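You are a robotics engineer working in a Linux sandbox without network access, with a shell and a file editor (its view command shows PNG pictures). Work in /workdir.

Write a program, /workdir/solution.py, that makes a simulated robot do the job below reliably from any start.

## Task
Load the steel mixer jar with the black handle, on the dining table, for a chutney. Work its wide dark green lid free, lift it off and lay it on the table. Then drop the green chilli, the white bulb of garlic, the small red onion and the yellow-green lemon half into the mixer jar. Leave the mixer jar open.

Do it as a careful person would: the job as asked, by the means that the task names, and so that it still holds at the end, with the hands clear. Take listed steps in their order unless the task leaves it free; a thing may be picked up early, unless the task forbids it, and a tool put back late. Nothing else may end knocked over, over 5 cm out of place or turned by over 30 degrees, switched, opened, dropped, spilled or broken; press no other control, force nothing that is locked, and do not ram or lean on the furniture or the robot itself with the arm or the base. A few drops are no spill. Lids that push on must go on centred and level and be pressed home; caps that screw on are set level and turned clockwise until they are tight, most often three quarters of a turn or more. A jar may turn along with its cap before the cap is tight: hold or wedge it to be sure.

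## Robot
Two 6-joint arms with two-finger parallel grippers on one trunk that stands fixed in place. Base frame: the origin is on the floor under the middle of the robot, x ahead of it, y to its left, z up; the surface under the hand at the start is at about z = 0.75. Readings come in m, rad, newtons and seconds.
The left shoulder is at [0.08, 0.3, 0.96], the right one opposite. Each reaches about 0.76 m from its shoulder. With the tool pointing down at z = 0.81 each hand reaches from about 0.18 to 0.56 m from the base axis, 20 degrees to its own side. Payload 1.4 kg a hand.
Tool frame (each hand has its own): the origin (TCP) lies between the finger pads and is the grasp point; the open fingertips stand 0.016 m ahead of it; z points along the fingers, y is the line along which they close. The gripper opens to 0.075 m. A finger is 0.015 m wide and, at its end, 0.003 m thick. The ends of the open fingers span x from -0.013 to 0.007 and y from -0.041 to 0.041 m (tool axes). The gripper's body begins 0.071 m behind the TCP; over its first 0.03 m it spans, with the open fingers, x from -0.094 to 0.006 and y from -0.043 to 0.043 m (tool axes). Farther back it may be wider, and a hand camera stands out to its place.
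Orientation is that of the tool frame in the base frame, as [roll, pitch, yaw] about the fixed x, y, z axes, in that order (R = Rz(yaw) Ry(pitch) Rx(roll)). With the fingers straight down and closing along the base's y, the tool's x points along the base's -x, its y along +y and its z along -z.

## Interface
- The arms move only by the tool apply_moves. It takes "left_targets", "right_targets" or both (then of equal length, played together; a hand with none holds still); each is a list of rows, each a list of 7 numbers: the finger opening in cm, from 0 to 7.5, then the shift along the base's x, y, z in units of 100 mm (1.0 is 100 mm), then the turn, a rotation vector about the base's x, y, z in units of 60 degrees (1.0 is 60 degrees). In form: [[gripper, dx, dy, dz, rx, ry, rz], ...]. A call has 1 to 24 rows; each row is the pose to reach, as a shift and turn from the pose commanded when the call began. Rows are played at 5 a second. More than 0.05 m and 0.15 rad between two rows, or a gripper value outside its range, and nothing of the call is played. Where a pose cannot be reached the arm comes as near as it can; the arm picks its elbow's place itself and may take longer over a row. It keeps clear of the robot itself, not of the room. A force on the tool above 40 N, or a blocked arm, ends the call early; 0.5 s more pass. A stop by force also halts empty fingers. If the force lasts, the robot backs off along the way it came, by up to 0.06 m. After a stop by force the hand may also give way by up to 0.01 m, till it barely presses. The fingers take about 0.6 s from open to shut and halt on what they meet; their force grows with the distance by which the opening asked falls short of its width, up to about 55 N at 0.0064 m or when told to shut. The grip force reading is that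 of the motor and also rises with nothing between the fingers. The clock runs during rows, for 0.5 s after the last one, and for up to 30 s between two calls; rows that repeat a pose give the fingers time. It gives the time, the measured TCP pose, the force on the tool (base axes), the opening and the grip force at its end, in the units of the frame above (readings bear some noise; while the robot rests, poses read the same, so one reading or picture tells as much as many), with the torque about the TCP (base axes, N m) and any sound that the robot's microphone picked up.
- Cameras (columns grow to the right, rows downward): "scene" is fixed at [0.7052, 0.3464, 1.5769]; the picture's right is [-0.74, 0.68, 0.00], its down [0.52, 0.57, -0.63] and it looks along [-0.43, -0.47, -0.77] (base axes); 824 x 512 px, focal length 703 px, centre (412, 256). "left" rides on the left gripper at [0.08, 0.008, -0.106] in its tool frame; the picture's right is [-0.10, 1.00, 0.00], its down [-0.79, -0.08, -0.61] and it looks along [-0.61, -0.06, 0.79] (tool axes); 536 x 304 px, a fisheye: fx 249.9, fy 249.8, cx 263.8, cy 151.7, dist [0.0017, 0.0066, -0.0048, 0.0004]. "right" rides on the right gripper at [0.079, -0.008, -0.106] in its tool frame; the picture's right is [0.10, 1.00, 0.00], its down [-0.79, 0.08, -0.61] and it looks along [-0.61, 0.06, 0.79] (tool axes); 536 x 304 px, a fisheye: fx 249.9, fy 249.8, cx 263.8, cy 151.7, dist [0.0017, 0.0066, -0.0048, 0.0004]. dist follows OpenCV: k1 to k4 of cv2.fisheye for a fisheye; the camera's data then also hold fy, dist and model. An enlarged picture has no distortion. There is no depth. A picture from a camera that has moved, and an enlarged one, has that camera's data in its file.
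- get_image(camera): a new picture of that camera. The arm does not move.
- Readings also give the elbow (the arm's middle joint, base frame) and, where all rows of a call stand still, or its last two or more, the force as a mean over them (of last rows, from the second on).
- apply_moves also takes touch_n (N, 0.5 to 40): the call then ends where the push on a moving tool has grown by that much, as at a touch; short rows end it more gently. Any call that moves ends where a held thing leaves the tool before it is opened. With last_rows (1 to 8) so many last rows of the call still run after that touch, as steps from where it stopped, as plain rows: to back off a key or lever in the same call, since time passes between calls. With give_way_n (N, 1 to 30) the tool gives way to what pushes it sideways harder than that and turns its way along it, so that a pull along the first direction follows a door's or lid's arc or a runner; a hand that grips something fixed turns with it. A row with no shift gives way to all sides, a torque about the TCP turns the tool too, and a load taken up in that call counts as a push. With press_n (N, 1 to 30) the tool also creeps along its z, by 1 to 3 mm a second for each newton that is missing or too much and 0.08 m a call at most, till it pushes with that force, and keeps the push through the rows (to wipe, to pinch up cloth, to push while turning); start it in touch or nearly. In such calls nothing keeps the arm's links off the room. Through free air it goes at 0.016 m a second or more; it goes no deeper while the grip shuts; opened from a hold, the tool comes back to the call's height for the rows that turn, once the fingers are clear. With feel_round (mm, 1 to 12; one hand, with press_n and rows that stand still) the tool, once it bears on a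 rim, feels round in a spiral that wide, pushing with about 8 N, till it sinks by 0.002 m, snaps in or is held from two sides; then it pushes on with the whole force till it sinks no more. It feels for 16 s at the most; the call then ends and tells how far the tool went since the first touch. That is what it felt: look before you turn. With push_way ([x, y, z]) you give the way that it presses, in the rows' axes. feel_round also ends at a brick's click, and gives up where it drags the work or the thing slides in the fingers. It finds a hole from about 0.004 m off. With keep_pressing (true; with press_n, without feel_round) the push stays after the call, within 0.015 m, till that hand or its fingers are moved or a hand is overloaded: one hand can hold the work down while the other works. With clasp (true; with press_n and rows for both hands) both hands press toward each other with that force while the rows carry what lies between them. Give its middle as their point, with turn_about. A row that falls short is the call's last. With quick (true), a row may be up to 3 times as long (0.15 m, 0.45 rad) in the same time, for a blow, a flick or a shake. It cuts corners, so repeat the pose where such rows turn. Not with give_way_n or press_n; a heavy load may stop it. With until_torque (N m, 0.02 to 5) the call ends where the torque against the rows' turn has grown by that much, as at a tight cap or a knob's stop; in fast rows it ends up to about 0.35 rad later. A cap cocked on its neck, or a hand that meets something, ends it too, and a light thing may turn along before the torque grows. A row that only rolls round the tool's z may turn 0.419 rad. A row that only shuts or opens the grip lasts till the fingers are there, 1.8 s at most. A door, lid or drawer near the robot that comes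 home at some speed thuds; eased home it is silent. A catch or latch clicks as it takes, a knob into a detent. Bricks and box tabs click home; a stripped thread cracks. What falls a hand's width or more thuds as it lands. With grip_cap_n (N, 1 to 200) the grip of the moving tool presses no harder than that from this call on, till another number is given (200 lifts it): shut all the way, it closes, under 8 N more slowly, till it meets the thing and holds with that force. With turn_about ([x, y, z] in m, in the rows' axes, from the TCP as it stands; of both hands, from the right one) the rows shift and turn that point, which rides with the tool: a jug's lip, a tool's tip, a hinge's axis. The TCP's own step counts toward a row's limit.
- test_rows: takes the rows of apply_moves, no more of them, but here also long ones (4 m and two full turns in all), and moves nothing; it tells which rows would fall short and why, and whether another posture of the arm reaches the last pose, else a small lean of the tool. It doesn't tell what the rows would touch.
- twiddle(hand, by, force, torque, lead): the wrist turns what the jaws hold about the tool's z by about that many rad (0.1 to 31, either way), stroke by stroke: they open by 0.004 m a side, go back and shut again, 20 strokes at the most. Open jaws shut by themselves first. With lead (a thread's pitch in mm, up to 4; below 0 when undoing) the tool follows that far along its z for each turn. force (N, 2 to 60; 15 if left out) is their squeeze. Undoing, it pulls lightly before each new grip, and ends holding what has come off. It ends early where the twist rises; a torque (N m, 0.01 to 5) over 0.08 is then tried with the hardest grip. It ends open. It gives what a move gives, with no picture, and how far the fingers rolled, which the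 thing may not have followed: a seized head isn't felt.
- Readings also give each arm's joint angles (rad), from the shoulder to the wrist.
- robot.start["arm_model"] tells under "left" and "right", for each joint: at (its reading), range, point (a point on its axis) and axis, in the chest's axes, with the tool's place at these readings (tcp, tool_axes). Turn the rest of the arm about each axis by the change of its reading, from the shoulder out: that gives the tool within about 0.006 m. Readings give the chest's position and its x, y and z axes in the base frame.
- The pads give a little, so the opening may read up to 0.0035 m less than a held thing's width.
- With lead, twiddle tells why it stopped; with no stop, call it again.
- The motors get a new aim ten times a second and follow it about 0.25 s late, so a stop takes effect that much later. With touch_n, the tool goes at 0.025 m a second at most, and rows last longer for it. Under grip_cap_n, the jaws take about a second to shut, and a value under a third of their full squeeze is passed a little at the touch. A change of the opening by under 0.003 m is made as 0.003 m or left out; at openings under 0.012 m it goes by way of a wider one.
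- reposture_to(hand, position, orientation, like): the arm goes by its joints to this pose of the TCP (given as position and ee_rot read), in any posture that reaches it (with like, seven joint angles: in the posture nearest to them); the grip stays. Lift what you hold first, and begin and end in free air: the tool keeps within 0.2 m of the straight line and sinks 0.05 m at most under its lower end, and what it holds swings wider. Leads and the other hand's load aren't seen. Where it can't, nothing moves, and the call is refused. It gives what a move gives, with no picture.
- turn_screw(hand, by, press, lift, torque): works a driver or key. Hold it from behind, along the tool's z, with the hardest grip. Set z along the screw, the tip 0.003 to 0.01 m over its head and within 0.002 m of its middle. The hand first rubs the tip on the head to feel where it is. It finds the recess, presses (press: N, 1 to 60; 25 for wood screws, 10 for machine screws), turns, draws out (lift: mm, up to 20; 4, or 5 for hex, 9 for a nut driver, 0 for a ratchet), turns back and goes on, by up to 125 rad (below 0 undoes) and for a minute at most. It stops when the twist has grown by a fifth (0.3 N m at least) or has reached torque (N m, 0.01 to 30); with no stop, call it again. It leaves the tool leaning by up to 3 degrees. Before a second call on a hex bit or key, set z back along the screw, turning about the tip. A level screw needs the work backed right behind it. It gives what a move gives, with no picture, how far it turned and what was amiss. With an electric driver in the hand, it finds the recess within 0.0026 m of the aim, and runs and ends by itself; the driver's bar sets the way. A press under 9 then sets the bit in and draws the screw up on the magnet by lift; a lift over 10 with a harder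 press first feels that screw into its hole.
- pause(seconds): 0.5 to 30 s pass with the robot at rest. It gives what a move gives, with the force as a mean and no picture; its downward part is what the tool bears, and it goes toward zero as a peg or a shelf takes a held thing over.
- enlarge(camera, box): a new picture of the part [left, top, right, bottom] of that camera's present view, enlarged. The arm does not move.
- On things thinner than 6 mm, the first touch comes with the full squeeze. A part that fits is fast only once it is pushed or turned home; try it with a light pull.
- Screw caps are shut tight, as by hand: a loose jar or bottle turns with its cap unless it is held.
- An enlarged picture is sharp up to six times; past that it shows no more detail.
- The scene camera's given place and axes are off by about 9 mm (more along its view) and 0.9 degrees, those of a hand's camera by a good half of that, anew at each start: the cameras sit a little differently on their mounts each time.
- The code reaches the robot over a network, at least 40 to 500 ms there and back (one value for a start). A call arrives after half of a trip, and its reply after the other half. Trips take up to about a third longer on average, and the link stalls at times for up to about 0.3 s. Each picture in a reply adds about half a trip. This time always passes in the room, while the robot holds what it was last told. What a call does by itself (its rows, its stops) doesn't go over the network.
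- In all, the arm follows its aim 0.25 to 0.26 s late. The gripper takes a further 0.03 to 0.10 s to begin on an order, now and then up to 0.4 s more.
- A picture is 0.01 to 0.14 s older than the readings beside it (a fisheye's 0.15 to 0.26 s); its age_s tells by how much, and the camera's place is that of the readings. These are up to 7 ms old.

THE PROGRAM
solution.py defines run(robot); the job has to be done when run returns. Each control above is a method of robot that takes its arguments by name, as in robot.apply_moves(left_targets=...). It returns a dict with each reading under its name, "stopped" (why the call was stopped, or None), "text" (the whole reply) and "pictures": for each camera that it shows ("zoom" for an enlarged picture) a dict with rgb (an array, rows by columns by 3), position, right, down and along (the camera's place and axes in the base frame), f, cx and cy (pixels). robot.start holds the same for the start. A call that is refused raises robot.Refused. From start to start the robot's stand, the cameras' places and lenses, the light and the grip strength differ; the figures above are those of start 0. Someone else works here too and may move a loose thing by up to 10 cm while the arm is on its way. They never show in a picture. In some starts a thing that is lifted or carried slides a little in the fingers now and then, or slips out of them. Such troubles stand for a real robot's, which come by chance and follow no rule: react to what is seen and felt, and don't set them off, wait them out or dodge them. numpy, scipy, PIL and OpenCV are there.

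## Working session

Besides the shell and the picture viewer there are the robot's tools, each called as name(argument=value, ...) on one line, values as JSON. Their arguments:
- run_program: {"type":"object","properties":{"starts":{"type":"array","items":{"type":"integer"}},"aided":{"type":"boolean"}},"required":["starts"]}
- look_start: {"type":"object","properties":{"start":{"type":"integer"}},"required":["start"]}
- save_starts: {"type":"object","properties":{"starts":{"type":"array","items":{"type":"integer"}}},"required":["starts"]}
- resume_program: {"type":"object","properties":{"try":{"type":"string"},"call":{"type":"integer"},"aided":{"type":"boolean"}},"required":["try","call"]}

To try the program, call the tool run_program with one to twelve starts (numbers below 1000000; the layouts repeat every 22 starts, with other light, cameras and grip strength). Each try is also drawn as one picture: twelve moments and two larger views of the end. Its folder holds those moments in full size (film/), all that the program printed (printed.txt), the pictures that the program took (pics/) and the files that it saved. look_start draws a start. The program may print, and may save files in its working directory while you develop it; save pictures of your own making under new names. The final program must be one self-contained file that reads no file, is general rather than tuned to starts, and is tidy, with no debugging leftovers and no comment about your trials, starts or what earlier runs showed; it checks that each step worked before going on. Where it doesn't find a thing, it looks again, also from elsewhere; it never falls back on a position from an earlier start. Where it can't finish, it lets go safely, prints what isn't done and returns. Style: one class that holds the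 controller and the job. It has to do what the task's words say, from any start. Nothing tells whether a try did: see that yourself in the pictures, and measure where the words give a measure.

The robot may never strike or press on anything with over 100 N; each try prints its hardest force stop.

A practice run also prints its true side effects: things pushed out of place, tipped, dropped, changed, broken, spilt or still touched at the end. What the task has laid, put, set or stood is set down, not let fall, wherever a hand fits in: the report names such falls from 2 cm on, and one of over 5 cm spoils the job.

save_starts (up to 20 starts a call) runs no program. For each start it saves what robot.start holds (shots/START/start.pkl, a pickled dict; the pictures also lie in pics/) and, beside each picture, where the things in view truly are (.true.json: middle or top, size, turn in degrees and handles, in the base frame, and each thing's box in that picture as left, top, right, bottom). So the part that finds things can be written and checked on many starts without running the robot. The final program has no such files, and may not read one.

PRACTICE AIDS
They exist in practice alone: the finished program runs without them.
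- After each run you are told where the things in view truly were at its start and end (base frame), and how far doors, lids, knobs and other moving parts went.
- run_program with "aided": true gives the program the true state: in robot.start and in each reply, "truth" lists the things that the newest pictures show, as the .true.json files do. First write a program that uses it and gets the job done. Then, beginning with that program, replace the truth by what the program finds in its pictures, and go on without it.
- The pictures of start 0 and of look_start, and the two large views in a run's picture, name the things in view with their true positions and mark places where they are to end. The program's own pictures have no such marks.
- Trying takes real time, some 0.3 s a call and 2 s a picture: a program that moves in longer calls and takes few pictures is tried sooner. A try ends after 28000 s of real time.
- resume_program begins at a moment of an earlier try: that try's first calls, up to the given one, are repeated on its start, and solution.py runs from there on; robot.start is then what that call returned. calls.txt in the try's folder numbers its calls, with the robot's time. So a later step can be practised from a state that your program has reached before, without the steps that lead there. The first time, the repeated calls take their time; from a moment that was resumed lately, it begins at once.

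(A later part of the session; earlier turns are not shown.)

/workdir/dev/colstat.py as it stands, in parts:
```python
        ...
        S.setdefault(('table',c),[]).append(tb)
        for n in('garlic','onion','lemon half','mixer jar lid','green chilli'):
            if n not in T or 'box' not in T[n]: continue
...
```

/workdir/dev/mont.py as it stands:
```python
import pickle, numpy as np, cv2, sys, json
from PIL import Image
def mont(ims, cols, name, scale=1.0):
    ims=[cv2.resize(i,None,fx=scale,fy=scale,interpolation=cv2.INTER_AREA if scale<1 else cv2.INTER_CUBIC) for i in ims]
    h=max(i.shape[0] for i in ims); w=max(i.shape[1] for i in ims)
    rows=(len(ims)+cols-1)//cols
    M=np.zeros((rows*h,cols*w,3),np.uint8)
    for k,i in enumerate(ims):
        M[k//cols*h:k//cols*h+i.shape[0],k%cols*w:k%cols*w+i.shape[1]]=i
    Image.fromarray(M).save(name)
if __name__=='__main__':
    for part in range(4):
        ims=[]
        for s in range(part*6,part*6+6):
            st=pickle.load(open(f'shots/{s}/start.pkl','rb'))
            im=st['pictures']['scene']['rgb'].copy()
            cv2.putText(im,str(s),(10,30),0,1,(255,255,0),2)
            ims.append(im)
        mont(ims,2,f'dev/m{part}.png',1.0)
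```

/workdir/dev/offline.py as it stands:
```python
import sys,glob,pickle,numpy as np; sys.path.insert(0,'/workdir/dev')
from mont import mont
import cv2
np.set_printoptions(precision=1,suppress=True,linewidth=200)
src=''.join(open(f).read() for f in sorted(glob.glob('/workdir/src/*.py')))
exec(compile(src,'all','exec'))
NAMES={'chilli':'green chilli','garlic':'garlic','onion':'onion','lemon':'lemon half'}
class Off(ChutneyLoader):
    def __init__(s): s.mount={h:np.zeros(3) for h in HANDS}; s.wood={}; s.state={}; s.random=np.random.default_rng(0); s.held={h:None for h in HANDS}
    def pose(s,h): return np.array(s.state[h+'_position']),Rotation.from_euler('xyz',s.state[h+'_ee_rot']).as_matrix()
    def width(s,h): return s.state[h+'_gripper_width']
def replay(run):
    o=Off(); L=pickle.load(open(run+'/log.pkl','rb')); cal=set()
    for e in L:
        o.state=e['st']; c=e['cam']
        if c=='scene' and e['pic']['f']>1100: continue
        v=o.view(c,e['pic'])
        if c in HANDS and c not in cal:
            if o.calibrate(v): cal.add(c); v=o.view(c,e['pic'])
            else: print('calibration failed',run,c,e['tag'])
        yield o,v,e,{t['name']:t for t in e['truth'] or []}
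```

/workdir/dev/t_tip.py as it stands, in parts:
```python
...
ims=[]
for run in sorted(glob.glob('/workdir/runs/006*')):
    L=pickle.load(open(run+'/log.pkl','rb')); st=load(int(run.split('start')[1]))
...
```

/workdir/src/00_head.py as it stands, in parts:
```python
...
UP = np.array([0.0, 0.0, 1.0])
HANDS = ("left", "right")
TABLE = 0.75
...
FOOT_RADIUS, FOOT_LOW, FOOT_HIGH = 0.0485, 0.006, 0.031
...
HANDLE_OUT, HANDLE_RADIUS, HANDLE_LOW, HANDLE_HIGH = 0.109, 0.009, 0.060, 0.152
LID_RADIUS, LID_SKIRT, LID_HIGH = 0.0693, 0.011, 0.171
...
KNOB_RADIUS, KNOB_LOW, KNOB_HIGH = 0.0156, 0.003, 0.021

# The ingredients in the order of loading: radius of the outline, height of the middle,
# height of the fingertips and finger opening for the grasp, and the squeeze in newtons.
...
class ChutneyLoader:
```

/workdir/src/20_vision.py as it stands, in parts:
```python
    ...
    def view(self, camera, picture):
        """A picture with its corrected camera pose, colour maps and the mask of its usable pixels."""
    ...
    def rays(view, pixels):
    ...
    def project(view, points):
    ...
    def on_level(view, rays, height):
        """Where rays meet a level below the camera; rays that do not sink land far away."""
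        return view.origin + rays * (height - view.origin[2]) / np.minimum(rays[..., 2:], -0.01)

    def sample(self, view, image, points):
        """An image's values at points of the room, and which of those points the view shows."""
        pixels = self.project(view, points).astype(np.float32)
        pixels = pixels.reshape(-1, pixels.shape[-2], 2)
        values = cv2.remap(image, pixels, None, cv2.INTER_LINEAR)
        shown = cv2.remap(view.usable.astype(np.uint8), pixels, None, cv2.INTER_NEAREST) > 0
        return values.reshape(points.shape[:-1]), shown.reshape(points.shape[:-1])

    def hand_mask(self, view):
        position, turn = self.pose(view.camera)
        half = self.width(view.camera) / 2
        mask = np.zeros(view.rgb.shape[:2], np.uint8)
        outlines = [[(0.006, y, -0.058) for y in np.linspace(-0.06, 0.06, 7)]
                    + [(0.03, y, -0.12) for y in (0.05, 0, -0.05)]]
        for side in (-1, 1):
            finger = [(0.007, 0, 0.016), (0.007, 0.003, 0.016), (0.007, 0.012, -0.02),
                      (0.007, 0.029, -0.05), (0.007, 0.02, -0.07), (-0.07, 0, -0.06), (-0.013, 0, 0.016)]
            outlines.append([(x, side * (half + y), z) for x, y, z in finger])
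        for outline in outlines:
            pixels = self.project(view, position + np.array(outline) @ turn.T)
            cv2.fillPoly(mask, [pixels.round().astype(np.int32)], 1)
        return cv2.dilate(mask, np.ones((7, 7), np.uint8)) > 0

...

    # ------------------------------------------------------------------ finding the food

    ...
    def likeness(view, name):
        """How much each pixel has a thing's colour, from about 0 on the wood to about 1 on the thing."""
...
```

View /workdir/dev/m1.png

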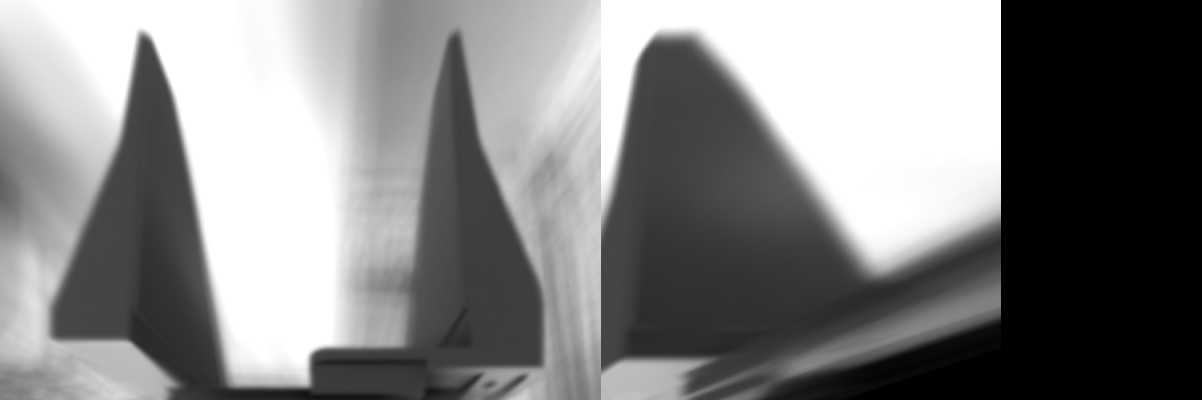

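```bash
cd /workdir; python3 - <<'E'
s=open('src/20_vision.py').read()
a=s.index('    def hand_mask'); b=s.index('    # ------------------------------------------------------------------ finding the food')
s=s[:a]+'''    def finger_outline(self, hand, side):
        """A finger's outline as its hand's camera sees it, in the base frame."""
        position, turn = self.pose(hand)
        outline = FINGER * [1, side, 1] + [0, side * self.width(hand) / 2, 0]
        return position + outline[::side] @ turn.T

    def hand_mask(self, view):
        position, turn = self.pose(view.camera)
        body = [(0.007, y, -0.064) for y in np.linspace(-0.06, 0.06, 7)] + [(0.03, y, -0.12) for y in (0.05, -0.05)]
        outlines = [position + np.array(body) @ turn.T] + [self.finger_outline(view.camera, s) for s in (-1, 1)]
        mask = np.zeros(view.rgb.shape[:2], np.uint8)
        for outline in outlines:
            cv2.fillPoly(mask, [self.project(view, outline).round().astype(np.int32)], 1)
        return cv2.dilate(mask, np.ones((7, 7), np.uint8)) > 0

    # ------------------------------------------------------------------ fitting outlines

    def contrast(self, view, edges, gap):
        """For each tried pose, how clearly the picture shows its edges, and what share of them is in view.

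        An edge is (image, points, tangents, radius, weight): the image is high on one side of a
        line that runs beside the points at that radius.
        """
        total = shown_total = weight_total = 0.0
        for image, points, tangents, radius, weight in edges:
            normal = np.cross(points - view.origin, tangents)
            normal /= np.linalg.norm(normal, axis=-1, keepdims=True) + 1e-9
            inner, inner_shown = self.sample(view, image, points + (radius - gap) * normal)
            outer, outer_shown = self.sample(view, image, points + (radius + gap) * normal)
            shown = inner_shown & outer_shown
            total += weight * (np.clip(inner - outer, -0.3, 1.0) * shown).mean(axis=-1)
            shown_total += weight * shown.mean(axis=-1)
            weight_total += weight
        return total / (0.7 * shown_total + 0.3 * weight_total), shown_total / weight_total

    def fit(self, view, model, starts, spread, gap=0.007):
        """The pose near one of the starts at which a model's edges suit the picture best, and its contrast."""
        starts, spread = np.array(starts, float), np.array(spread, float)
        order = np.argsort(-self.contrast(view, model(starts), gap)[0])
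        best, best_score = starts[order[0]], -1.0
        for start in starts[order[:3]]:
            mean, shape = start, np.diag(spread ** 2)
            for width in np.geomspace(gap, 0.0012, 14):
                tries = self.random.multivariate_normal(mean, shape, 160)
                score = self.contrast(view, model(tries), width)[0]
                score -= 0.004 * (((tries - start) / spread) ** 2).sum(axis=1)
                elite = tries[np.argsort(-score)[:24]]
                shape = 0.35 * shape + 0.65 * (elite - mean).T @ (elite - mean) / len(elite)
                mean = elite.mean(axis=0)
            score = self.contrast(view, model(mean[None]), 0.002)[0][0]
            if score > best_score:
                best, best_score = mean, score
        return best, best_score

    @staticmethod
    def arc(view, middle, radius, height, near, count=14):
        """The half of a level circle that faces the camera, or the other half: offsets and tangents."""
        toward = view.origin[:2] - middle[:, :2].mean(axis=0)
        half = np.arccos(min(radius / np.linalg.norm(toward), 0.7))
        angles = np.linspace(-half, half, count) if near else np.linspace(half, 2 * np.pi - half, count)
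        angles = angles + np.arctan2(toward[1], toward[0])
        outward = np.column_stack([np.cos(angles), np.sin(angles), np.zeros(count)])
        return radius * outward + height * UP, np.cross(UP, outward)

    @staticmethod
    def placed(poses, offsets):
        """Offsets carried to poses whose first five numbers are a place and a small lean."""
        lean = np.column_stack([poses[:, 3:5], np.zeros(len(poses))])
        return poses[:, None, :3] + offsets + np.cross(lean[:, None], offsets)

    def calibrate(self, view):
        """Correct a hand camera's place by the outline of its open fingers."""
        dark = -np.log(cv2.GaussianBlur(view.rgb[..., 0], (0, 0), 0.8).astype(np.float32) + 8) * 1.5
        bare = SimpleNamespace(**{**vars(view), "usable": np.ones_like(view.usable)})
        lines = [self.finger_outline(view.camera, side)[::side][1:-2][::side] for side in (-1, 1)]
        shares = np.array([0.15, 0.5, 0.85])[:, None, None]
        points = np.vstack([(line[:-1] + shares * np.diff(line, axis=0)).reshape(-1, 3) for line in lines])
        tangents = np.vstack([np.tile(np.diff(line, axis=0), (3, 1)) for line in lines])
        shift, score = self.fit(bare, lambda tries: [(dark, points - tries[:, None], tangents, 0.0, 1.0)],
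                                self.random.normal(0, 0.006, (600, 3)), [0.003] * 3, gap=0.003)
        if score < 0.55:
            return False
        self.mount[view.camera] = self.mount[view.camera] + self.pose(view.camera)[1].T @ shift
        return True

    def find_lid(self, view, height):
        """The middle of the lid's upper edge, which is expected at about this height; None if not seen."""
        teal = np.clip(self.likeness(view, "lid"), 0, 1).astype(np.float32)
        spots = self.on_level(view, view.rays, height)
        region = view.usable & (abs(spots[..., 0] - 0.5) < 0.35) & (abs(spots[..., 1]) < 0.55)
        count, labels, boxes, _ = cv2.connectedComponentsWithStats(((teal > 0.5) & region).astype(np.uint8))
        if count < 2 or boxes[1:, cv2.CC_STAT_AREA].max() < 250:
            return None
        sight = view.rays[labels == 1 + boxes[1:, cv2.CC_STAT_AREA].argmax()].mean(axis=0)
        guess = self.on_level(view, sight, height)
        shade = -1.5 * view.light
        stem = np.outer(np.linspace(KNOB_LOW + 0.002, KNOB_HIGH - 0.006, 5), UP)

        def model(poses):
            near, near_way = self.arc(view, poses, LID_RADIUS, -LID_SKIRT, True)
            far, far_way = self.arc(view, poses, LID_RADIUS, 0.0, False, 22)
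            base, base_way = self.arc(view, poses, KNOB_RADIUS, KNOB_LOW, True, 6)
            return [(teal, self.placed(poses, near), near_way, 0.0, 1.0),
                    (teal, self.placed(poses, far), far_way, 0.0, 1.5),
                    (shade, self.placed(poses, base), base_way, 0.0, 0.2),
                    (shade, self.placed(poses, stem), UP, KNOB_RADIUS, 0.2),
                    (shade, self.placed(poses, stem), -UP, KNOB_RADIUS, 0.2)]

        hand = view.camera in HANDS
        starts = [*guess, 0, 0] + self.random.normal(0, 1, (800, 5)) * [0.025, 0.025, 0.008 * hand, 0, 0]
        spread = [0.006, 0.006, 0.005, 0.05, 0.05] if hand else [0.006, 0.006, 0.001, 0.01, 0.01]
        pose, score = self.fit(view, model, starts, spread)
        return pose[:3] if score > 0.35 else None

    def find_jar(self, view, guess, doubt, heading=None):
        """The middle of the jar's footprint and the heading of its handle; None if not seen."""
        dark = np.clip((-view.light - 0.5 * view.red) * 1.3, 0, 2).astype(np.float32)
        post = np.outer(np.linspace(FOOT_LOW + 0.004, FOOT_HIGH - 0.004, 4), UP)
        tube = np.array([(HANDLE_OUT, z) for z in np.linspace(HANDLE_LOW + 0.004, HANDLE_HIGH - 0.025, 10)]
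                        + [(HANDLE_OUT - 0.006, HANDLE_HIGH - 0.007), (HANDLE_OUT - 0.02, HANDLE_HIGH)])

        def model(poses):
            out = np.column_stack([np.cos(poses[:, 5]), np.sin(poses[:, 5]), np.zeros(len(poses))])
            handle = self.placed(poses, tube[:, :1] * out[:, None] + tube[:, 1:] * UP)
            way = np.gradient(handle, axis=1)
            upper, upper_way = self.arc(view, poses, FOOT_RADIUS, FOOT_HIGH, True)
            lower, lower_way = self.arc(view, poses, FOOT_RADIUS, FOOT_LOW, True)
            end = handle[:, :1] - 0.004 * UP
            return [(dark, self.placed(poses, upper), -upper_way, 0.0, 1.0),
                    (dark, self.placed(poses, lower), lower_way, 0.0, 0.5),
                    (dark, self.placed(poses, post), UP, FOOT_RADIUS, 0.4),
                    (dark, self.placed(poses, post), -UP, FOOT_RADIUS, 0.4),
                    (dark, handle, way, HANDLE_RADIUS, 0.8), (dark, handle, -way, HANDLE_RADIUS, 0.8),
                    (dark, end, np.cross(end - view.origin, UP), 0.002, 0.2)]

        starts = [*guess[:2], TABLE, 0, 0, heading or 0] + self.random.normal(0, 1, (4000, 6)) * [
            doubt, doubt, 0.008, 0, 0, 3.0 if heading is None else 0.2]
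        pose, score = self.fit(view, model, starts, [0.007, 0.007, 0.006, 0.04, 0.04, 0.1])
        if score < 0.3:
            return None
        out = np.array([np.cos(pose[5]), np.sin(pose[5]), 0])
        grip = self.placed(pose[None], HANDLE_OUT * out + HANDLE_GRIP * UP)[0, 0]
        return SimpleNamespace(foot=pose[:3], heading=np.arctan2(out[1], out[0]), grip=grip, score=score, pose=pose)

'''+s[b:]
open('src/20_vision.py','w').write(s)
s=open('src/00_head.py').read()
s=s.replace('''# The ingredients in''','''HANDLE_GRIP = 0.095

# A finger's outline in the tool's axes, with y counted outward from its inner face.
FINGER = np.array([
    (-0.07, 0, -0.066), (-0.039, 0, -0.03), (-0.0244, 0, -0.01), (-0.0138, 0, 0.005), (-0.005, 0, 0.016),
    (0.005, 0, 0.0165), (0.007, 0.003, 0.016), (0.007, 0.0042, 0.008), (0.007, 0.0055, 0), (0.007, 0.0075, -0.01),
    (0.007, 0.0157, -0.03), (0.007, 0.024, -0.05), (0.007, 0.024, -0.07)])

# The ingredients in''')
open('src/00_head.py','w').write(s)
E
cat >> dev/offline.py <<'E'
def draw(o,v,edges,im):
    for image,points,tangents,radius,weight in edges:
        n=np.cross(points-v.origin,tangents); n/=np.linalg.norm(n,axis=-1,keepdims=True)
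        for q,c in((points+radius*n,(0,255,255)),(points+(radius+0.004)*n,(255,0,255))):
            for u in o.project(v,q)[0]: cv2.circle(im,(int(round(u[0]*4)),int(round(u[1]*4))),4 if c[0]==0 else 2,c,-1,cv2.LINE_AA,2)
_fit=ChutneyLoader.fit
def fit(self,view,model,*a,**k):
    r=_fit(self,view,model,*a,**k); self.last=(r,model(r[0][None])); return r
Off.fit=fit
def overlay(o,v,tag=''):
    im=v.rgb.copy()
    if getattr(o,'last',None): draw(o,v,o.last[1],im); tag+=f' {o.last[0][1]:.2f}'
    cv2.putText(im,tag,(5,18),0,0.6,(255,255,0),2); return im
E
cat > dev/t_fit.py <<'E'
from offline import *
import time
ims=[]
for run in sorted(glob.glob('/workdir/runs/006*'))[:2]:
    for o,v,e,T in replay(run):
        t=time.time(); tag=e['tag']
        if tag=='sv1':
            print(run[-7:],e['cam'],'mount',o.mount[e['cam']]*1000,o.last[0][1])
            if len(ims)==0: ims.append(overlay(o,v))
        if 'mixer jar lid' not in T: continue
        K=np.array(T['mixer jar lid']['centre'])
        if tag in('sv2','k_far','k_above'):
            r=o.find_lid(v,0.921); print(tag,None if r is None else (r-K+[0,0,0.009])*1000,np.degrees(o.last[0][0][3:5]),round(o.last[0][1],2),round(time.time()-t,2)); ims.append(overlay(o,v,tag))
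        if tag in('h_far','h_mid','h_at'):
            r=o.find_jar(v,K+0.02,0.03); print(tag,None if r is None else ((r.foot-[*K[:2],0.75])*1000,np.degrees(r.pose[3:]),(r.grip-[K[0],K[1]+0.109,0.845])*1000),round(o.last[0][1],2),round(time.time()-t,2)); ims.append(overlay(o,v,tag))
mont(ims[:12],3,'/workdir/dev/m1.png')
E
cd dev; python3 t_fit.py
```

```text
calibration failed /workdir/runs/006_start0 right sv1
_start0 right mount [0. 0. 0.] 0.17135846614837646
calibration failed /workdir/runs/006_start0 right sv2
sv2 [-8.3  0.5 -8. ] [0.1 1.9] 0.71 0.14
calibration failed /workdir/runs/006_start0 left sv1
_start0 left mount [0. 0. 0.] 0.21710117161273956
calibration failed /workdir/runs/006_start0 left h_far
h_far (array([10.6,  0.2, -0.3]), array([ 5.4, -2.7, 91.2]), array([ 3.9, -8.7,  9.8])) 0.77 0.22
calibration failed /workdir/runs/006_start0 left h_mid
h_mid (array([ 6.7, -8. ,  5. ]), array([ 3.7, -3.5, 90.7]), array([ -0.4, -14.2,  12. ])) 0.77 0.21
calibration failed /workdir/runs/006_start0 left h_at
h_at (array([ 4.9, -9. ,  7.2]), array([ 2.4, -3.7, 91.1]), array([ -3.4, -12.9,  11.6])) 0.79 0.21
calibration failed /workdir/runs/006_start0 right k_far
k_far [-8.2 -6.5 -3.5] [-2.4  4.4] 0.72 0.14
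calibration failed /workdir/runs/006_start0 right k_above
k_above [ -5.8 -10.8  -2.6] [-1.7  3.4] 0.65 0.14
calibration failed /workdir/runs/006_start0 right k_touch
calibration failed /workdir/runs/006_start0 right k_shut
calibration failed /workdir/runs/006_start0 right k_off
calibration failed /workdir/runs/006_start0 right lid_low
calibration failed /workdir/runs/006_start0 right lid_touch
calibration failed /workdir/runs/006_start0 right lid_down
calibration failed /workdir/runs/006_start0 left released
calibration failed /workdir/runs/006_start0 left green chilli_hi
calibration failed /workdir/runs/006_start0 left green chilli_lo
calibration failed /workdir/runs/006_start0 left green chilli_at
calibration failed /workdir/runs/006_start0 left green chilli_held
calibration failed /workdir/runs/006_start0 left green chilli_j1
calibration failed /workdir/runs/006_start0 left green chilli_j2
calibration failed /workdir/runs/006_start0 left green chilli_j3
calibration failed /workdir/runs/006_start0 right garlic_hi
calibration failed /workdir/runs/006_start0 right garlic_lo
calibration failed /workdir/runs/006_start0 right garlic_at
calibration failed /workdir/runs/006_start0 right garlic_held
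calibration failed /workdir/runs/006_start0 right garlic_j1
calibration failed /workdir/runs/006_start0 right garlic_j2
calibration failed /workdir/runs/006_start0 right garlic_j3
calibration failed /workdir/runs/006_start0 left onion_hi
calibration failed /workdir/runs/006_start0 left onion_lo
calibration failed /workdir/runs/006_start0 left onion_at
calibration failed /workdir/runs/006_start0 left onion_held
calibration failed /workdir/runs/006_start0 left onion_j1
calibration failed /workdir/runs/006_start0 left onion_j2
calibration failed /workdir/runs/006_start0 left onion_j3
calibration failed /workdir/runs/006_start0 right lemon half_hi
calibration failed /workdir/runs/006_start0 right lemon half_lo
calibration failed /workdir/runs/006_start0 right lemon half_at
calibration failed /workdir/runs/006_start0 right lemon half_held
calibration failed /workdir/runs/006_start0 right lemon half_j1
calibration failed /workdir/runs/006_start0 right lemon half_j2
calibration failed /workdir/runs/006_start0 right lemon half_j3
calibration failed /workdir/runs/006_start1 right sv1
_start1 right mount [0. 0. 0.] 0.1901514232158661
calibration failed /workdir/runs/006_start1 right sv2
sv2 [  8.8 -11.4 -20.5] [-0.4  3. ] 0.77 0.15
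calibration failed /workdir/runs/006_start1 left sv1
_start1 left mount [0. 0. 0.] 0.19130785763263702
calibration failed /workdir/runs/006_start1 left h_far
h_far (array([ 9.1, -7.8, -6.2]), array([ 3.2,  1.9, 91.7]), array([  9. , -13.1,  -0.1])) 0.8 0.23
calibration failed /workdir/runs/006_start1 left h_mid
h_mid (array([  5.7, -10.1,  -2.9]), array([ 2.8,  1.7, 91.8]), array([  5. , -14.8,   2.5])) 0.8 0.21
calibration failed /workdir/runs/006_start1 left h_at
h_at (array([ 3.8, -9.9, -0.5]), array([ 2. ,  1.9, 92.3]), array([  2.4, -13.3,   3.4])) 0.79 0.22
calibration failed /workdir/runs/006_start1 right k_far
k_far [  3.9  -8.7 -15.9] [0.3 2.7] 0.73 0.2
calibration failed /workdir/runs/006_start1 right k_above
k_above [  3.8  -4.4 -13.3] [-0.4  2.5] 0.74 0.15
calibration failed /workdir/runs/006_start1 right k_touch
calibration failed /workdir/runs/006_start1 right k_shut
calibration failed /workdir/runs/006_start1 right k_off
calibration failed /workdir/runs/006_start1 right lid_low
calibration failed /workdir/runs/006_start1 right lid_touch
calibration failed /workdir/runs/006_start1 right lid_down
calibration failed /workdir/runs/006_start1 left released
calibration failed /workdir/runs/006_start1 left green chilli_hi
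calibration failed /workdir/runs/006_start1 left green chilli_lo
calibration failed /workdir/runs/006_start1 left green chilli_at
calibration failed /workdir/runs/006_start1 left green chilli_held
calibration failed /workdir/runs/006_start1 left green chilli_j1
calibration failed /workdir/runs/006_start1 left green chilli_j2
calibration failed /workdir/runs/006_start1 left green chilli_j3
calibration failed /workdir/runs/006_start1 right garlic_hi
calibration failed /workdir/runs/006_start1 right garlic_lo
calibration failed /workdir/runs/006_start1 right garlic_at
calibration failed /workdir/runs/006_start1 right garlic_held
calibration failed /workdir/runs/006_start1 right garlic_j1
calibration failed /workdir/runs/006_start1 right garlic_j2
calibration failed /workdir/runs/006_start1 right garlic_j3
calibration failed /workdir/runs/006_start1 left onion_hi
calibration failed /workdir/runs/006_start1 left onion_lo
calibration failed /workdir/runs/006_start1 left onion_at
calibration failed /workdir/runs/006_start1 left onion_held
calibration failed /workdir/runs/006_start1 left onion_j1
calibration failed /workdir/runs/006_start1 left onion_j2
calibration failed /workdir/runs/006_start1 left onion_j3
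calibration failed /workdir/runs/006_start1 right lemon half_hi
calibration failed /workdir/runs/006_start1 right lemon half_lo
calibration failed /workdir/runs/006_start1 right lemon half_at
calibration failed /workdir/runs/006_start1 right lemon half_held
calibration failed /workdir/runs/006_start1 right lemon half_j1
calibration failed /workdir/runs/006_start1 right lemon half_j2
calibration failed /workdir/runs/006_start1 right lemon half_j3
```

```bash
cd /workdir && ls -la . src dev runs && cat src/00_head.py src/20_vision.py
```

```text
.:
total 40
drwxr-xr-x  8 agent agent 4096 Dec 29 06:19 .
drwxr-xr-x 22 root  root  4096 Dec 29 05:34 ..
drwxr-xr-x  3 agent agent 4096 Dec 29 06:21 dev
drwxr-xr-x  2 agent agent 4096 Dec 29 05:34 pics
drwxr-xr-x  8 agent agent 4096 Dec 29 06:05 runs
drwxr-xr-x 42 agent agent 4096 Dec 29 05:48 shots
-rw-r--r--  1 agent agent 4643 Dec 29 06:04 solution.py
drwxr-xr-x  2 agent agent 4096 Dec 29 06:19 src
drwxr-xr-x  3 agent agent 4096 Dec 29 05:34 start0

dev:
total 13756
drwxr-xr-x 3 agent agent    4096 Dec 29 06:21 .
drwxr-xr-x 8 agent agent    4096 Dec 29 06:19 ..
drwxr-xr-x 2 agent agent    4096 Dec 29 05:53 __pycache__
-rw-r--r-- 1 agent agent    2969 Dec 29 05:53 base.py
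-rw-r--r-- 1 agent agent    1428 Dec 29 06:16 colstat.py
-rw-r--r-- 1 agent agent    1312 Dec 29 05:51 geo.py
-rw-r--r-- 1 agent agent    1184 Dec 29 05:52 kin.py
-rw-r--r-- 1 agent agent 3505968 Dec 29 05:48 m0.png
-rw-r--r-- 1 agent agent 2851013 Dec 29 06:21 m1.png
-rw-r--r-- 1 agent agent 3980881 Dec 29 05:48 m2.png
-rw-r--r-- 1 agent agent 3682277 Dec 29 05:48 m3.png
-rw-r--r-- 1 agent agent     858 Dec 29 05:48 mont.py
-rw-r--r-- 1 agent agent    1878 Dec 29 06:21 offline.py
-rw-r--r-- 1 agent agent     664 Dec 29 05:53 showlog.py
-rw-r--r-- 1 agent agent     981 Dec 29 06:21 t_fit.py
-rw-r--r-- 1 agent agent     708 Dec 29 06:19 t_food.py
-rw-r--r-- 1 agent agent     426 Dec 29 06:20 t_tip.py
-rw-r--r-- 1 agent agent    1163 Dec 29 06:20 t_tip2.py
-rw-r--r-- 1 agent agent    1946 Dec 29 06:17 tips.py

runs:
total 32
drwxr-xr-x 8 agent agent 4096 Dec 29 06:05 .
drwxr-xr-x 8 agent agent 4096 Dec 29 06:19 ..
drwxr-xr-x 4 agent agent 4096 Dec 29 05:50 003_start29
drwxr-xr-x 4 agent agent 4096 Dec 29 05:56 004_start29
drwxr-xr-x 4 agent agent 4096 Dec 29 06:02 005_start29
drwxr-xr-x 4 agent agent 4096 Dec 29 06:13 006_start0
drwxr-xr-x 4 agent agent 4096 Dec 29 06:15 006_start1
drwxr-xr-x 4 agent agent 4096 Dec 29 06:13 006_start2

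src:
total 32
drwxr-xr-x 2 agent agent  4096 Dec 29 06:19 .
drwxr-xr-x 8 agent agent  4096 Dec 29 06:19 ..
-rw-r--r-- 1 agent agent  1770 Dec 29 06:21 00_head.py
-rw-r--r-- 1 agent agent 16449 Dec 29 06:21 20_vision.py
"""Open the mixer jar, lay its lid on the table and drop the four chutney ingredients in."""
from types import SimpleNamespace

import cv2
import numpy as np
from scipy.spatial.transform import Rotation

UP = np.array([0.0, 0.0, 1.0])
HANDS = ("left", "right")
TABLE = 0.75

# The jar and its lid, in metres: radii, and heights over the table.
FOOT_RADIUS, FOOT_LOW, FOOT_HIGH = 0.0485, 0.006, 0.031
RIM_RADIUS, RIM_HIGH = 0.0635, 0.168
HANDLE_OUT, HANDLE_RADIUS, HANDLE_LOW, HANDLE_HIGH = 0.109, 0.009, 0.060, 0.152
LID_RADIUS, LID_SKIRT, LID_HIGH = 0.0693, 0.011, 0.171
# The knob's heights count from the lid's upper edge.
KNOB_RADIUS, KNOB_LOW, KNOB_HIGH = 0.0156, 0.003, 0.021

HANDLE_GRIP = 0.095

# A finger's outline in the tool's axes, with y counted outward from its inner face.
FINGER = np.array([
    (-0.07, 0, -0.066), (-0.039, 0, -0.03), (-0.0244, 0, -0.01), (-0.0138, 0, 0.005), (-0.005, 0, 0.016),
    (0.005, 0, 0.0165), (0.007, 0.003, 0.016), (0.007, 0.0042, 0.008), (0.007, 0.0055, 0), (0.007, 0.0075, -0.01),
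    (0.007, 0.0157, -0.03), (0.007, 0.024, -0.05), (0.007, 0.024, -0.07)])

# The ingredients in the order of loading: radius of the outline, height of the middle,
# height of the fingertips and finger opening for the grasp, and the squeeze in newtons.
FOODS = {
    "chilli": SimpleNamespace(radius=0.034, middle=0.005, tips=0.0, opening=0.04, squeeze=12),
    "garlic": SimpleNamespace(radius=0.021, middle=0.017, tips=0.006, opening=0.075, squeeze=15),
    "onion": SimpleNamespace(radius=0.025, middle=0.022, tips=0.008, opening=0.075, squeeze=15),
    "lemon": SimpleNamespace(radius=0.019, middle=0.004, tips=0.0, opening=0.065, squeeze=12),
}


class Unfinished(Exception):
    """A step could not be done."""


class ChutneyLoader:
    # ------------------------------------------------------------------ cameras

    def view(self, camera, picture):
        """A picture with its corrected camera pose, colour maps and the mask of its usable pixels."""
        rgb = picture["rgb"]
        view = SimpleNamespace(
            camera=camera, rgb=rgb, origin=np.array(picture["position"], float),
            axes=np.array([picture["right"], picture["down"], picture["along"]], float),
            focal=np.array([picture["f"], picture.get("fy", picture["f"])]),
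            centre=np.array([picture["cx"], picture["cy"]]), dist=picture.get("dist"))
        rows, columns = np.indices(rgb.shape[:2])
        view.rays = self.rays(view, np.dstack([columns, rows]))
        view.usable = np.ones(rgb.shape[:2], bool)
        if camera in HANDS:
            view.origin += self.pose(camera)[1] @ self.mount[camera]
            view.usable = ~self.hand_mask(view) & (view.rays @ view.axes[2] > np.cos(1.08))
        log = np.log(cv2.GaussianBlur(rgb, (0, 0), 0.7).astype(np.float32) + 8)
        colour = np.dstack([log[..., 0] - log[..., 1], log[..., 2] - log[..., 1], log.mean(axis=2)])
        if camera not in self.wood:
            spots = self.on_level(view, view.rays, TABLE)
            near = (abs(spots[..., 0] - 0.37) < 0.1) & (abs(spots[..., 1]) < 0.3) & view.usable
            near &= colour[..., 0] > np.median(colour[near][:, 0])
            self.wood[camera] = np.median(colour[near], axis=0)
        view.red, view.blue, view.light = np.moveaxis(colour - self.wood[camera], 2, 0)
        return view

    @staticmethod
    def rays(view, pixels):
        flat = (np.asarray(pixels, float) - view.centre) / view.focal
        size = np.linalg.norm(flat, axis=-1, keepdims=True) + 1e-9
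        angle = np.arctan(size)
        if view.dist is not None:
            for _ in range(3):
                angle = size / np.polyval([*view.dist[::-1], 1], np.minimum(angle, 1.4) ** 2)
        return np.concatenate([flat / size * np.sin(angle), np.cos(angle)], axis=-1) @ view.axes

    @staticmethod
    def project(view, points):
        local = (np.asarray(points) - view.origin) @ view.axes.T
        size = np.linalg.norm(local[..., :2], axis=-1, keepdims=True) + 1e-9
        angle = np.minimum(np.arctan2(size, local[..., 2:]), 1.5)
        if view.dist is None:
            off_axis = np.tan(angle)
        else:
            off_axis = angle * np.polyval([*view.dist[::-1], 1], angle ** 2)
        return view.centre + view.focal * local[..., :2] / size * off_axis

    @staticmethod
    def on_level(view, rays, height):
        """Where rays meet a level below the camera; rays that do not sink land far away."""
        return view.origin + rays * (height - view.origin[2]) / np.minimum(rays[..., 2:], -0.01)

    def sample(self, view, image, points):
        """An image's values at points of the room, and which of those points the view shows."""
        pixels = self.project(view, points).astype(np.float32)
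        pixels = pixels.reshape(-1, pixels.shape[-2], 2)
        values = cv2.remap(image, pixels, None, cv2.INTER_LINEAR)
        shown = cv2.remap(view.usable.astype(np.uint8), pixels, None, cv2.INTER_NEAREST) > 0
        return values.reshape(points.shape[:-1]), shown.reshape(points.shape[:-1])

    def finger_outline(self, hand, side):
        """A finger's outline as its hand's camera sees it, in the base frame."""
        position, turn = self.pose(hand)
        outline = FINGER * [1, side, 1] + [0, side * self.width(hand) / 2, 0]
        return position + outline[::side] @ turn.T

    def hand_mask(self, view):
        position, turn = self.pose(view.camera)
        body = [(0.007, y, -0.064) for y in np.linspace(-0.06, 0.06, 7)] + [(0.03, y, -0.12) for y in (0.05, -0.05)]
        outlines = [position + np.array(body) @ turn.T] + [self.finger_outline(view.camera, s) for s in (-1, 1)]
        mask = np.zeros(view.rgb.shape[:2], np.uint8)
        for outline in outlines:
            cv2.fillPoly(mask, [self.project(view, outline).round().astype(np.int32)], 1)
        return cv2.dilate(mask, np.ones((7, 7), np.uint8)) > 0

    # ------------------------------------------------------------------ fitting outlines

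    def contrast(self, view, edges, gap):
        """For each tried pose, how clearly the picture shows its edges, and what share of them is in view.

        An edge is (image, points, tangents, radius, weight): the image is high on one side of a
        line that runs beside the points at that radius.
        """
        total = shown_total = weight_total = 0.0
        for image, points, tangents, radius, weight in edges:
            normal = np.cross(points - view.origin, tangents)
            normal /= np.linalg.norm(normal, axis=-1, keepdims=True) + 1e-9
            inner, inner_shown = self.sample(view, image, points + (radius - gap) * normal)
            outer, outer_shown = self.sample(view, image, points + (radius + gap) * normal)
            shown = inner_shown & outer_shown
            total += weight * (np.clip(inner - outer, -0.3, 1.0) * shown).mean(axis=-1)
            shown_total += weight * shown.mean(axis=-1)
            weight_total += weight
        return total / (0.7 * shown_total + 0.3 * weight_total), shown_total / weight_total

    def fit(self, view, model, starts, spread, gap=0.007):
        """The pose near one of the starts at which a model's edges suit the picture best, and its contrast."""
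        starts, spread = np.array(starts, float), np.array(spread, float)
        order = np.argsort(-self.contrast(view, model(starts), gap)[0])
        best, best_score = starts[order[0]], -1.0
        for start in starts[order[:3]]:
            mean, shape = start, np.diag(spread ** 2)
            for width in np.geomspace(gap, 0.0012, 14):
                tries = self.random.multivariate_normal(mean, shape, 160)
                score = self.contrast(view, model(tries), width)[0]
                score -= 0.004 * (((tries - start) / spread) ** 2).sum(axis=1)
                elite = tries[np.argsort(-score)[:24]]
                shape = 0.35 * shape + 0.65 * (elite - mean).T @ (elite - mean) / len(elite)
                mean = elite.mean(axis=0)
            score = self.contrast(view, model(mean[None]), 0.002)[0][0]
            if score > best_score:
                best, best_score = mean, score
        return best, best_score

    @staticmethod
    def arc(view, middle, radius, height, near, count=14):
        """The half of a level circle that faces the camera, or the other half: offsets and tangents."""
        toward = view.origin[:2] - middle[:, :2].mean(axis=0)
        half = np.arccos(min(radius / np.linalg.norm(toward), 0.7))
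        angles = np.linspace(-half, half, count) if near else np.linspace(half, 2 * np.pi - half, count)
        angles = angles + np.arctan2(toward[1], toward[0])
        outward = np.column_stack([np.cos(angles), np.sin(angles), np.zeros(count)])
        return radius * outward + height * UP, np.cross(UP, outward)

    @staticmethod
    def placed(poses, offsets):
        """Offsets carried to poses whose first five numbers are a place and a small lean."""
        lean = np.column_stack([poses[:, 3:5], np.zeros(len(poses))])
        return poses[:, None, :3] + offsets + np.cross(lean[:, None], offsets)

    def calibrate(self, view):
        """Correct a hand camera's place by the outline of its open fingers."""
        dark = -np.log(cv2.GaussianBlur(view.rgb[..., 0], (0, 0), 0.8).astype(np.float32) + 8) * 1.5
        bare = SimpleNamespace(**{**vars(view), "usable": np.ones_like(view.usable)})
        lines = [self.finger_outline(view.camera, side)[::side][1:-2][::side] for side in (-1, 1)]
        shares = np.array([0.15, 0.5, 0.85])[:, None, None]
        points = np.vstack([(line[:-1] + shares * np.diff(line, axis=0)).reshape(-1, 3) for line in lines])
        tangents = np.vstack([np.tile(np.diff(line, axis=0), (3, 1)) for line in lines])
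        shift, score = self.fit(bare, lambda tries: [(dark, points - tries[:, None], tangents, 0.0, 1.0)],
                                self.random.normal(0, 0.006, (600, 3)), [0.003] * 3, gap=0.003)
        if score < 0.55:
            return False
        self.mount[view.camera] = self.mount[view.camera] + self.pose(view.camera)[1].T @ shift
        return True

    def find_lid(self, view, height):
        """The middle of the lid's upper edge, which is expected at about this height; None if not seen."""
        teal = np.clip(self.likeness(view, "lid"), 0, 1).astype(np.float32)
        spots = self.on_level(view, view.rays, height)
        region = view.usable & (abs(spots[..., 0] - 0.5) < 0.35) & (abs(spots[..., 1]) < 0.55)
        count, labels, boxes, _ = cv2.connectedComponentsWithStats(((teal > 0.5) & region).astype(np.uint8))
        if count < 2 or boxes[1:, cv2.CC_STAT_AREA].max() < 250:
            return None
        sight = view.rays[labels == 1 + boxes[1:, cv2.CC_STAT_AREA].argmax()].mean(axis=0)
        guess = self.on_level(view, sight, height)
        shade = -1.5 * view.light
        stem = np.outer(np.linspace(KNOB_LOW + 0.002, KNOB_HIGH - 0.006, 5), UP)

        def model(poses):
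            near, near_way = self.arc(view, poses, LID_RADIUS, -LID_SKIRT, True)
            far, far_way = self.arc(view, poses, LID_RADIUS, 0.0, False, 22)
            base, base_way = self.arc(view, poses, KNOB_RADIUS, KNOB_LOW, True, 6)
            return [(teal, self.placed(poses, near), near_way, 0.0, 1.0),
                    (teal, self.placed(poses, far), far_way, 0.0, 1.5),
                    (shade, self.placed(poses, base), base_way, 0.0, 0.2),
                    (shade, self.placed(poses, stem), UP, KNOB_RADIUS, 0.2),
                    (shade, self.placed(poses, stem), -UP, KNOB_RADIUS, 0.2)]

        hand = view.camera in HANDS
        starts = [*guess, 0, 0] + self.random.normal(0, 1, (800, 5)) * [0.025, 0.025, 0.008 * hand, 0, 0]
        spread = [0.006, 0.006, 0.005, 0.05, 0.05] if hand else [0.006, 0.006, 0.001, 0.01, 0.01]
        pose, score = self.fit(view, model, starts, spread)
        return pose[:3] if score > 0.35 else None

    def find_jar(self, view, guess, doubt, heading=None):
        """The middle of the jar's footprint and the heading of its handle; None if not seen."""
        dark = np.clip((-view.light - 0.5 * view.red) * 1.3, 0, 2).astype(np.float32)
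        post = np.outer(np.linspace(FOOT_LOW + 0.004, FOOT_HIGH - 0.004, 4), UP)
        tube = np.array([(HANDLE_OUT, z) for z in np.linspace(HANDLE_LOW + 0.004, HANDLE_HIGH - 0.025, 10)]
                        + [(HANDLE_OUT - 0.006, HANDLE_HIGH - 0.007), (HANDLE_OUT - 0.02, HANDLE_HIGH)])

        def model(poses):
            out = np.column_stack([np.cos(poses[:, 5]), np.sin(poses[:, 5]), np.zeros(len(poses))])
            handle = self.placed(poses, tube[:, :1] * out[:, None] + tube[:, 1:] * UP)
            way = np.gradient(handle, axis=1)
            upper, upper_way = self.arc(view, poses, FOOT_RADIUS, FOOT_HIGH, True)
            lower, lower_way = self.arc(view, poses, FOOT_RADIUS, FOOT_LOW, True)
            end = handle[:, :1] - 0.004 * UP
            return [(dark, self.placed(poses, upper), -upper_way, 0.0, 1.0),
                    (dark, self.placed(poses, lower), lower_way, 0.0, 0.5),
                    (dark, self.placed(poses, post), UP, FOOT_RADIUS, 0.4),
                    (dark, self.placed(poses, post), -UP, FOOT_RADIUS, 0.4),
                    (dark, handle, way, HANDLE_RADIUS, 0.8), (dark, handle, -way, HANDLE_RADIUS, 0.8),
                    (dark, end, np.cross(end - view.origin, UP), 0.002, 0.2)]

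        starts = [*guess[:2], TABLE, 0, 0, heading or 0] + self.random.normal(0, 1, (4000, 6)) * [
            doubt, doubt, 0.008, 0, 0, 3.0 if heading is None else 0.2]
        pose, score = self.fit(view, model, starts, [0.007, 0.007, 0.006, 0.04, 0.04, 0.1])
        if score < 0.3:
            return None
        out = np.array([np.cos(pose[5]), np.sin(pose[5]), 0])
        grip = self.placed(pose[None], HANDLE_OUT * out + HANDLE_GRIP * UP)[0, 0]
        return SimpleNamespace(foot=pose[:3], heading=np.arctan2(out[1], out[0]), grip=grip, score=score, pose=pose)

    # ------------------------------------------------------------------ finding the food

    @staticmethod
    def likeness(view, name):
        """How much each pixel has a thing's colour, from about 0 on the wood to about 1 on the thing."""
        red, blue = view.red, view.blue
        if name == "chilli":
            return np.minimum(-red / 0.6, -(red + blue) / 0.7) * (blue < 0.05) * (red - 0.6 * blue < -0.02)
        if name == "garlic":
            return np.minimum(-red / 0.3, 1.2) * (red > -0.5) * (blue > -0.1) - 3 * np.clip(red + blue, -0.05, 0.2)
        if name == "onion":
            return np.minimum((red + blue) / 0.3, (blue + 0.05) / 0.12)
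        if name == "lemon":
            return np.minimum(-(red + blue) / 1.0, -red / 0.2) * (red > -0.56)
        return np.minimum(-red - 0.38, blue - 0.25 * red + 0.05) / 0.3

    def find_food(self, view, name):
        """Places on the table where a view shows this food, the most convincing first."""
        food = FOODS[name]
        level = TABLE + food.middle
        spots = self.on_level(view, view.rays, level)
        region = view.usable & (abs(spots[..., 0] - 0.43) < 0.3) & (abs(spots[..., 1]) < 0.55)
        likeness = self.likeness(view, name).astype(np.float32)
        pixel_angle = np.linalg.norm(np.cross(np.gradient(view.rays, axis=0), np.gradient(view.rays, axis=1)), axis=2)
        ring = np.ones((5, 5), np.uint8)
        found = []
        for threshold in np.arange(0.25, 1.2, 0.1):
            mask = ((likeness > threshold) & region).astype(np.uint8)
            if name != "chilli":
                mask = cv2.morphologyEx(mask, cv2.MORPH_OPEN, np.ones((3, 3), np.uint8))
            for outline in cv2.findContours(mask, cv2.RETR_EXTERNAL, cv2.CHAIN_APPROX_SIMPLE)[0]:
                if not 15 < cv2.contourArea(outline) < 12000:
                    continue
                left, top, wide, high = cv2.boundingRect(outline)
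                box = np.s_[max(top - 4, 0):top + high + 4, max(left - 4, 0):left + wide + 4]
                blob = np.zeros(mask.shape, np.uint8)
                blob = cv2.drawContours(blob, [outline], 0, 1, -1)[box]
                around = cv2.dilate(blob, ring) > blob
                edge = blob > cv2.erode(blob, ring)
                step = np.median(likeness[box][edge]) - np.percentile(likeness[box][around], 60)
                whole = region[box][around].mean() * (min(left, top) > 0)
                rays, weights = view.rays[box][blob > 0], pixel_angle[box][blob > 0]
                sighting = self.measure(view, name, rays, weights)
                sighting.score *= np.clip(step / 0.35, 0, 2) * whole ** 3
                if sighting.score > 0.2:
                    found.append(sighting)
        best = []
        for sighting in sorted(found, key=lambda s: -s.score):
            if all(np.linalg.norm(sighting.place - other.place) > 0.03 for other in best):
                best.append(sighting)
        return best

    def measure(self, view, name, rays, weights):
        """Place and heading of a blob, scored by how well its size and shape suit this food."""
        food = FOODS[name]
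        sight = np.average(rays, axis=0, weights=weights)
        sight /= np.linalg.norm(sight)
        place = self.on_level(view, sight, TABLE + food.middle)
        distance = np.linalg.norm(place - view.origin)
        radius = distance * np.sqrt(weights.sum() / np.pi)
        if name == "chilli":
            spots = self.on_level(view, rays, TABLE + food.middle)[:, :2]
            along = np.linalg.eigh(np.cov(spots.T))[1][:, 1]
            low, high = np.percentile((spots - place[:2]) @ along, [1, 99])
            misfits = [np.log((high - low) / 0.06) / 0.3, np.log(radius / 0.013) / 0.3]
            heading = np.arctan2(along[1], along[0])
        else:
            spread = distance * 2 * np.sqrt(np.linalg.eigvalsh(np.cov(rays.T, aweights=weights))[2])
            misfits = [np.log(radius / food.radius) / 0.2, np.log(spread / radius) / 0.25]
            heading = None
        score = np.exp(-0.5 * np.sum(np.square(misfits)))
        return SimpleNamespace(place=place, heading=heading, score=score, distance=distance, radius=radius)
```

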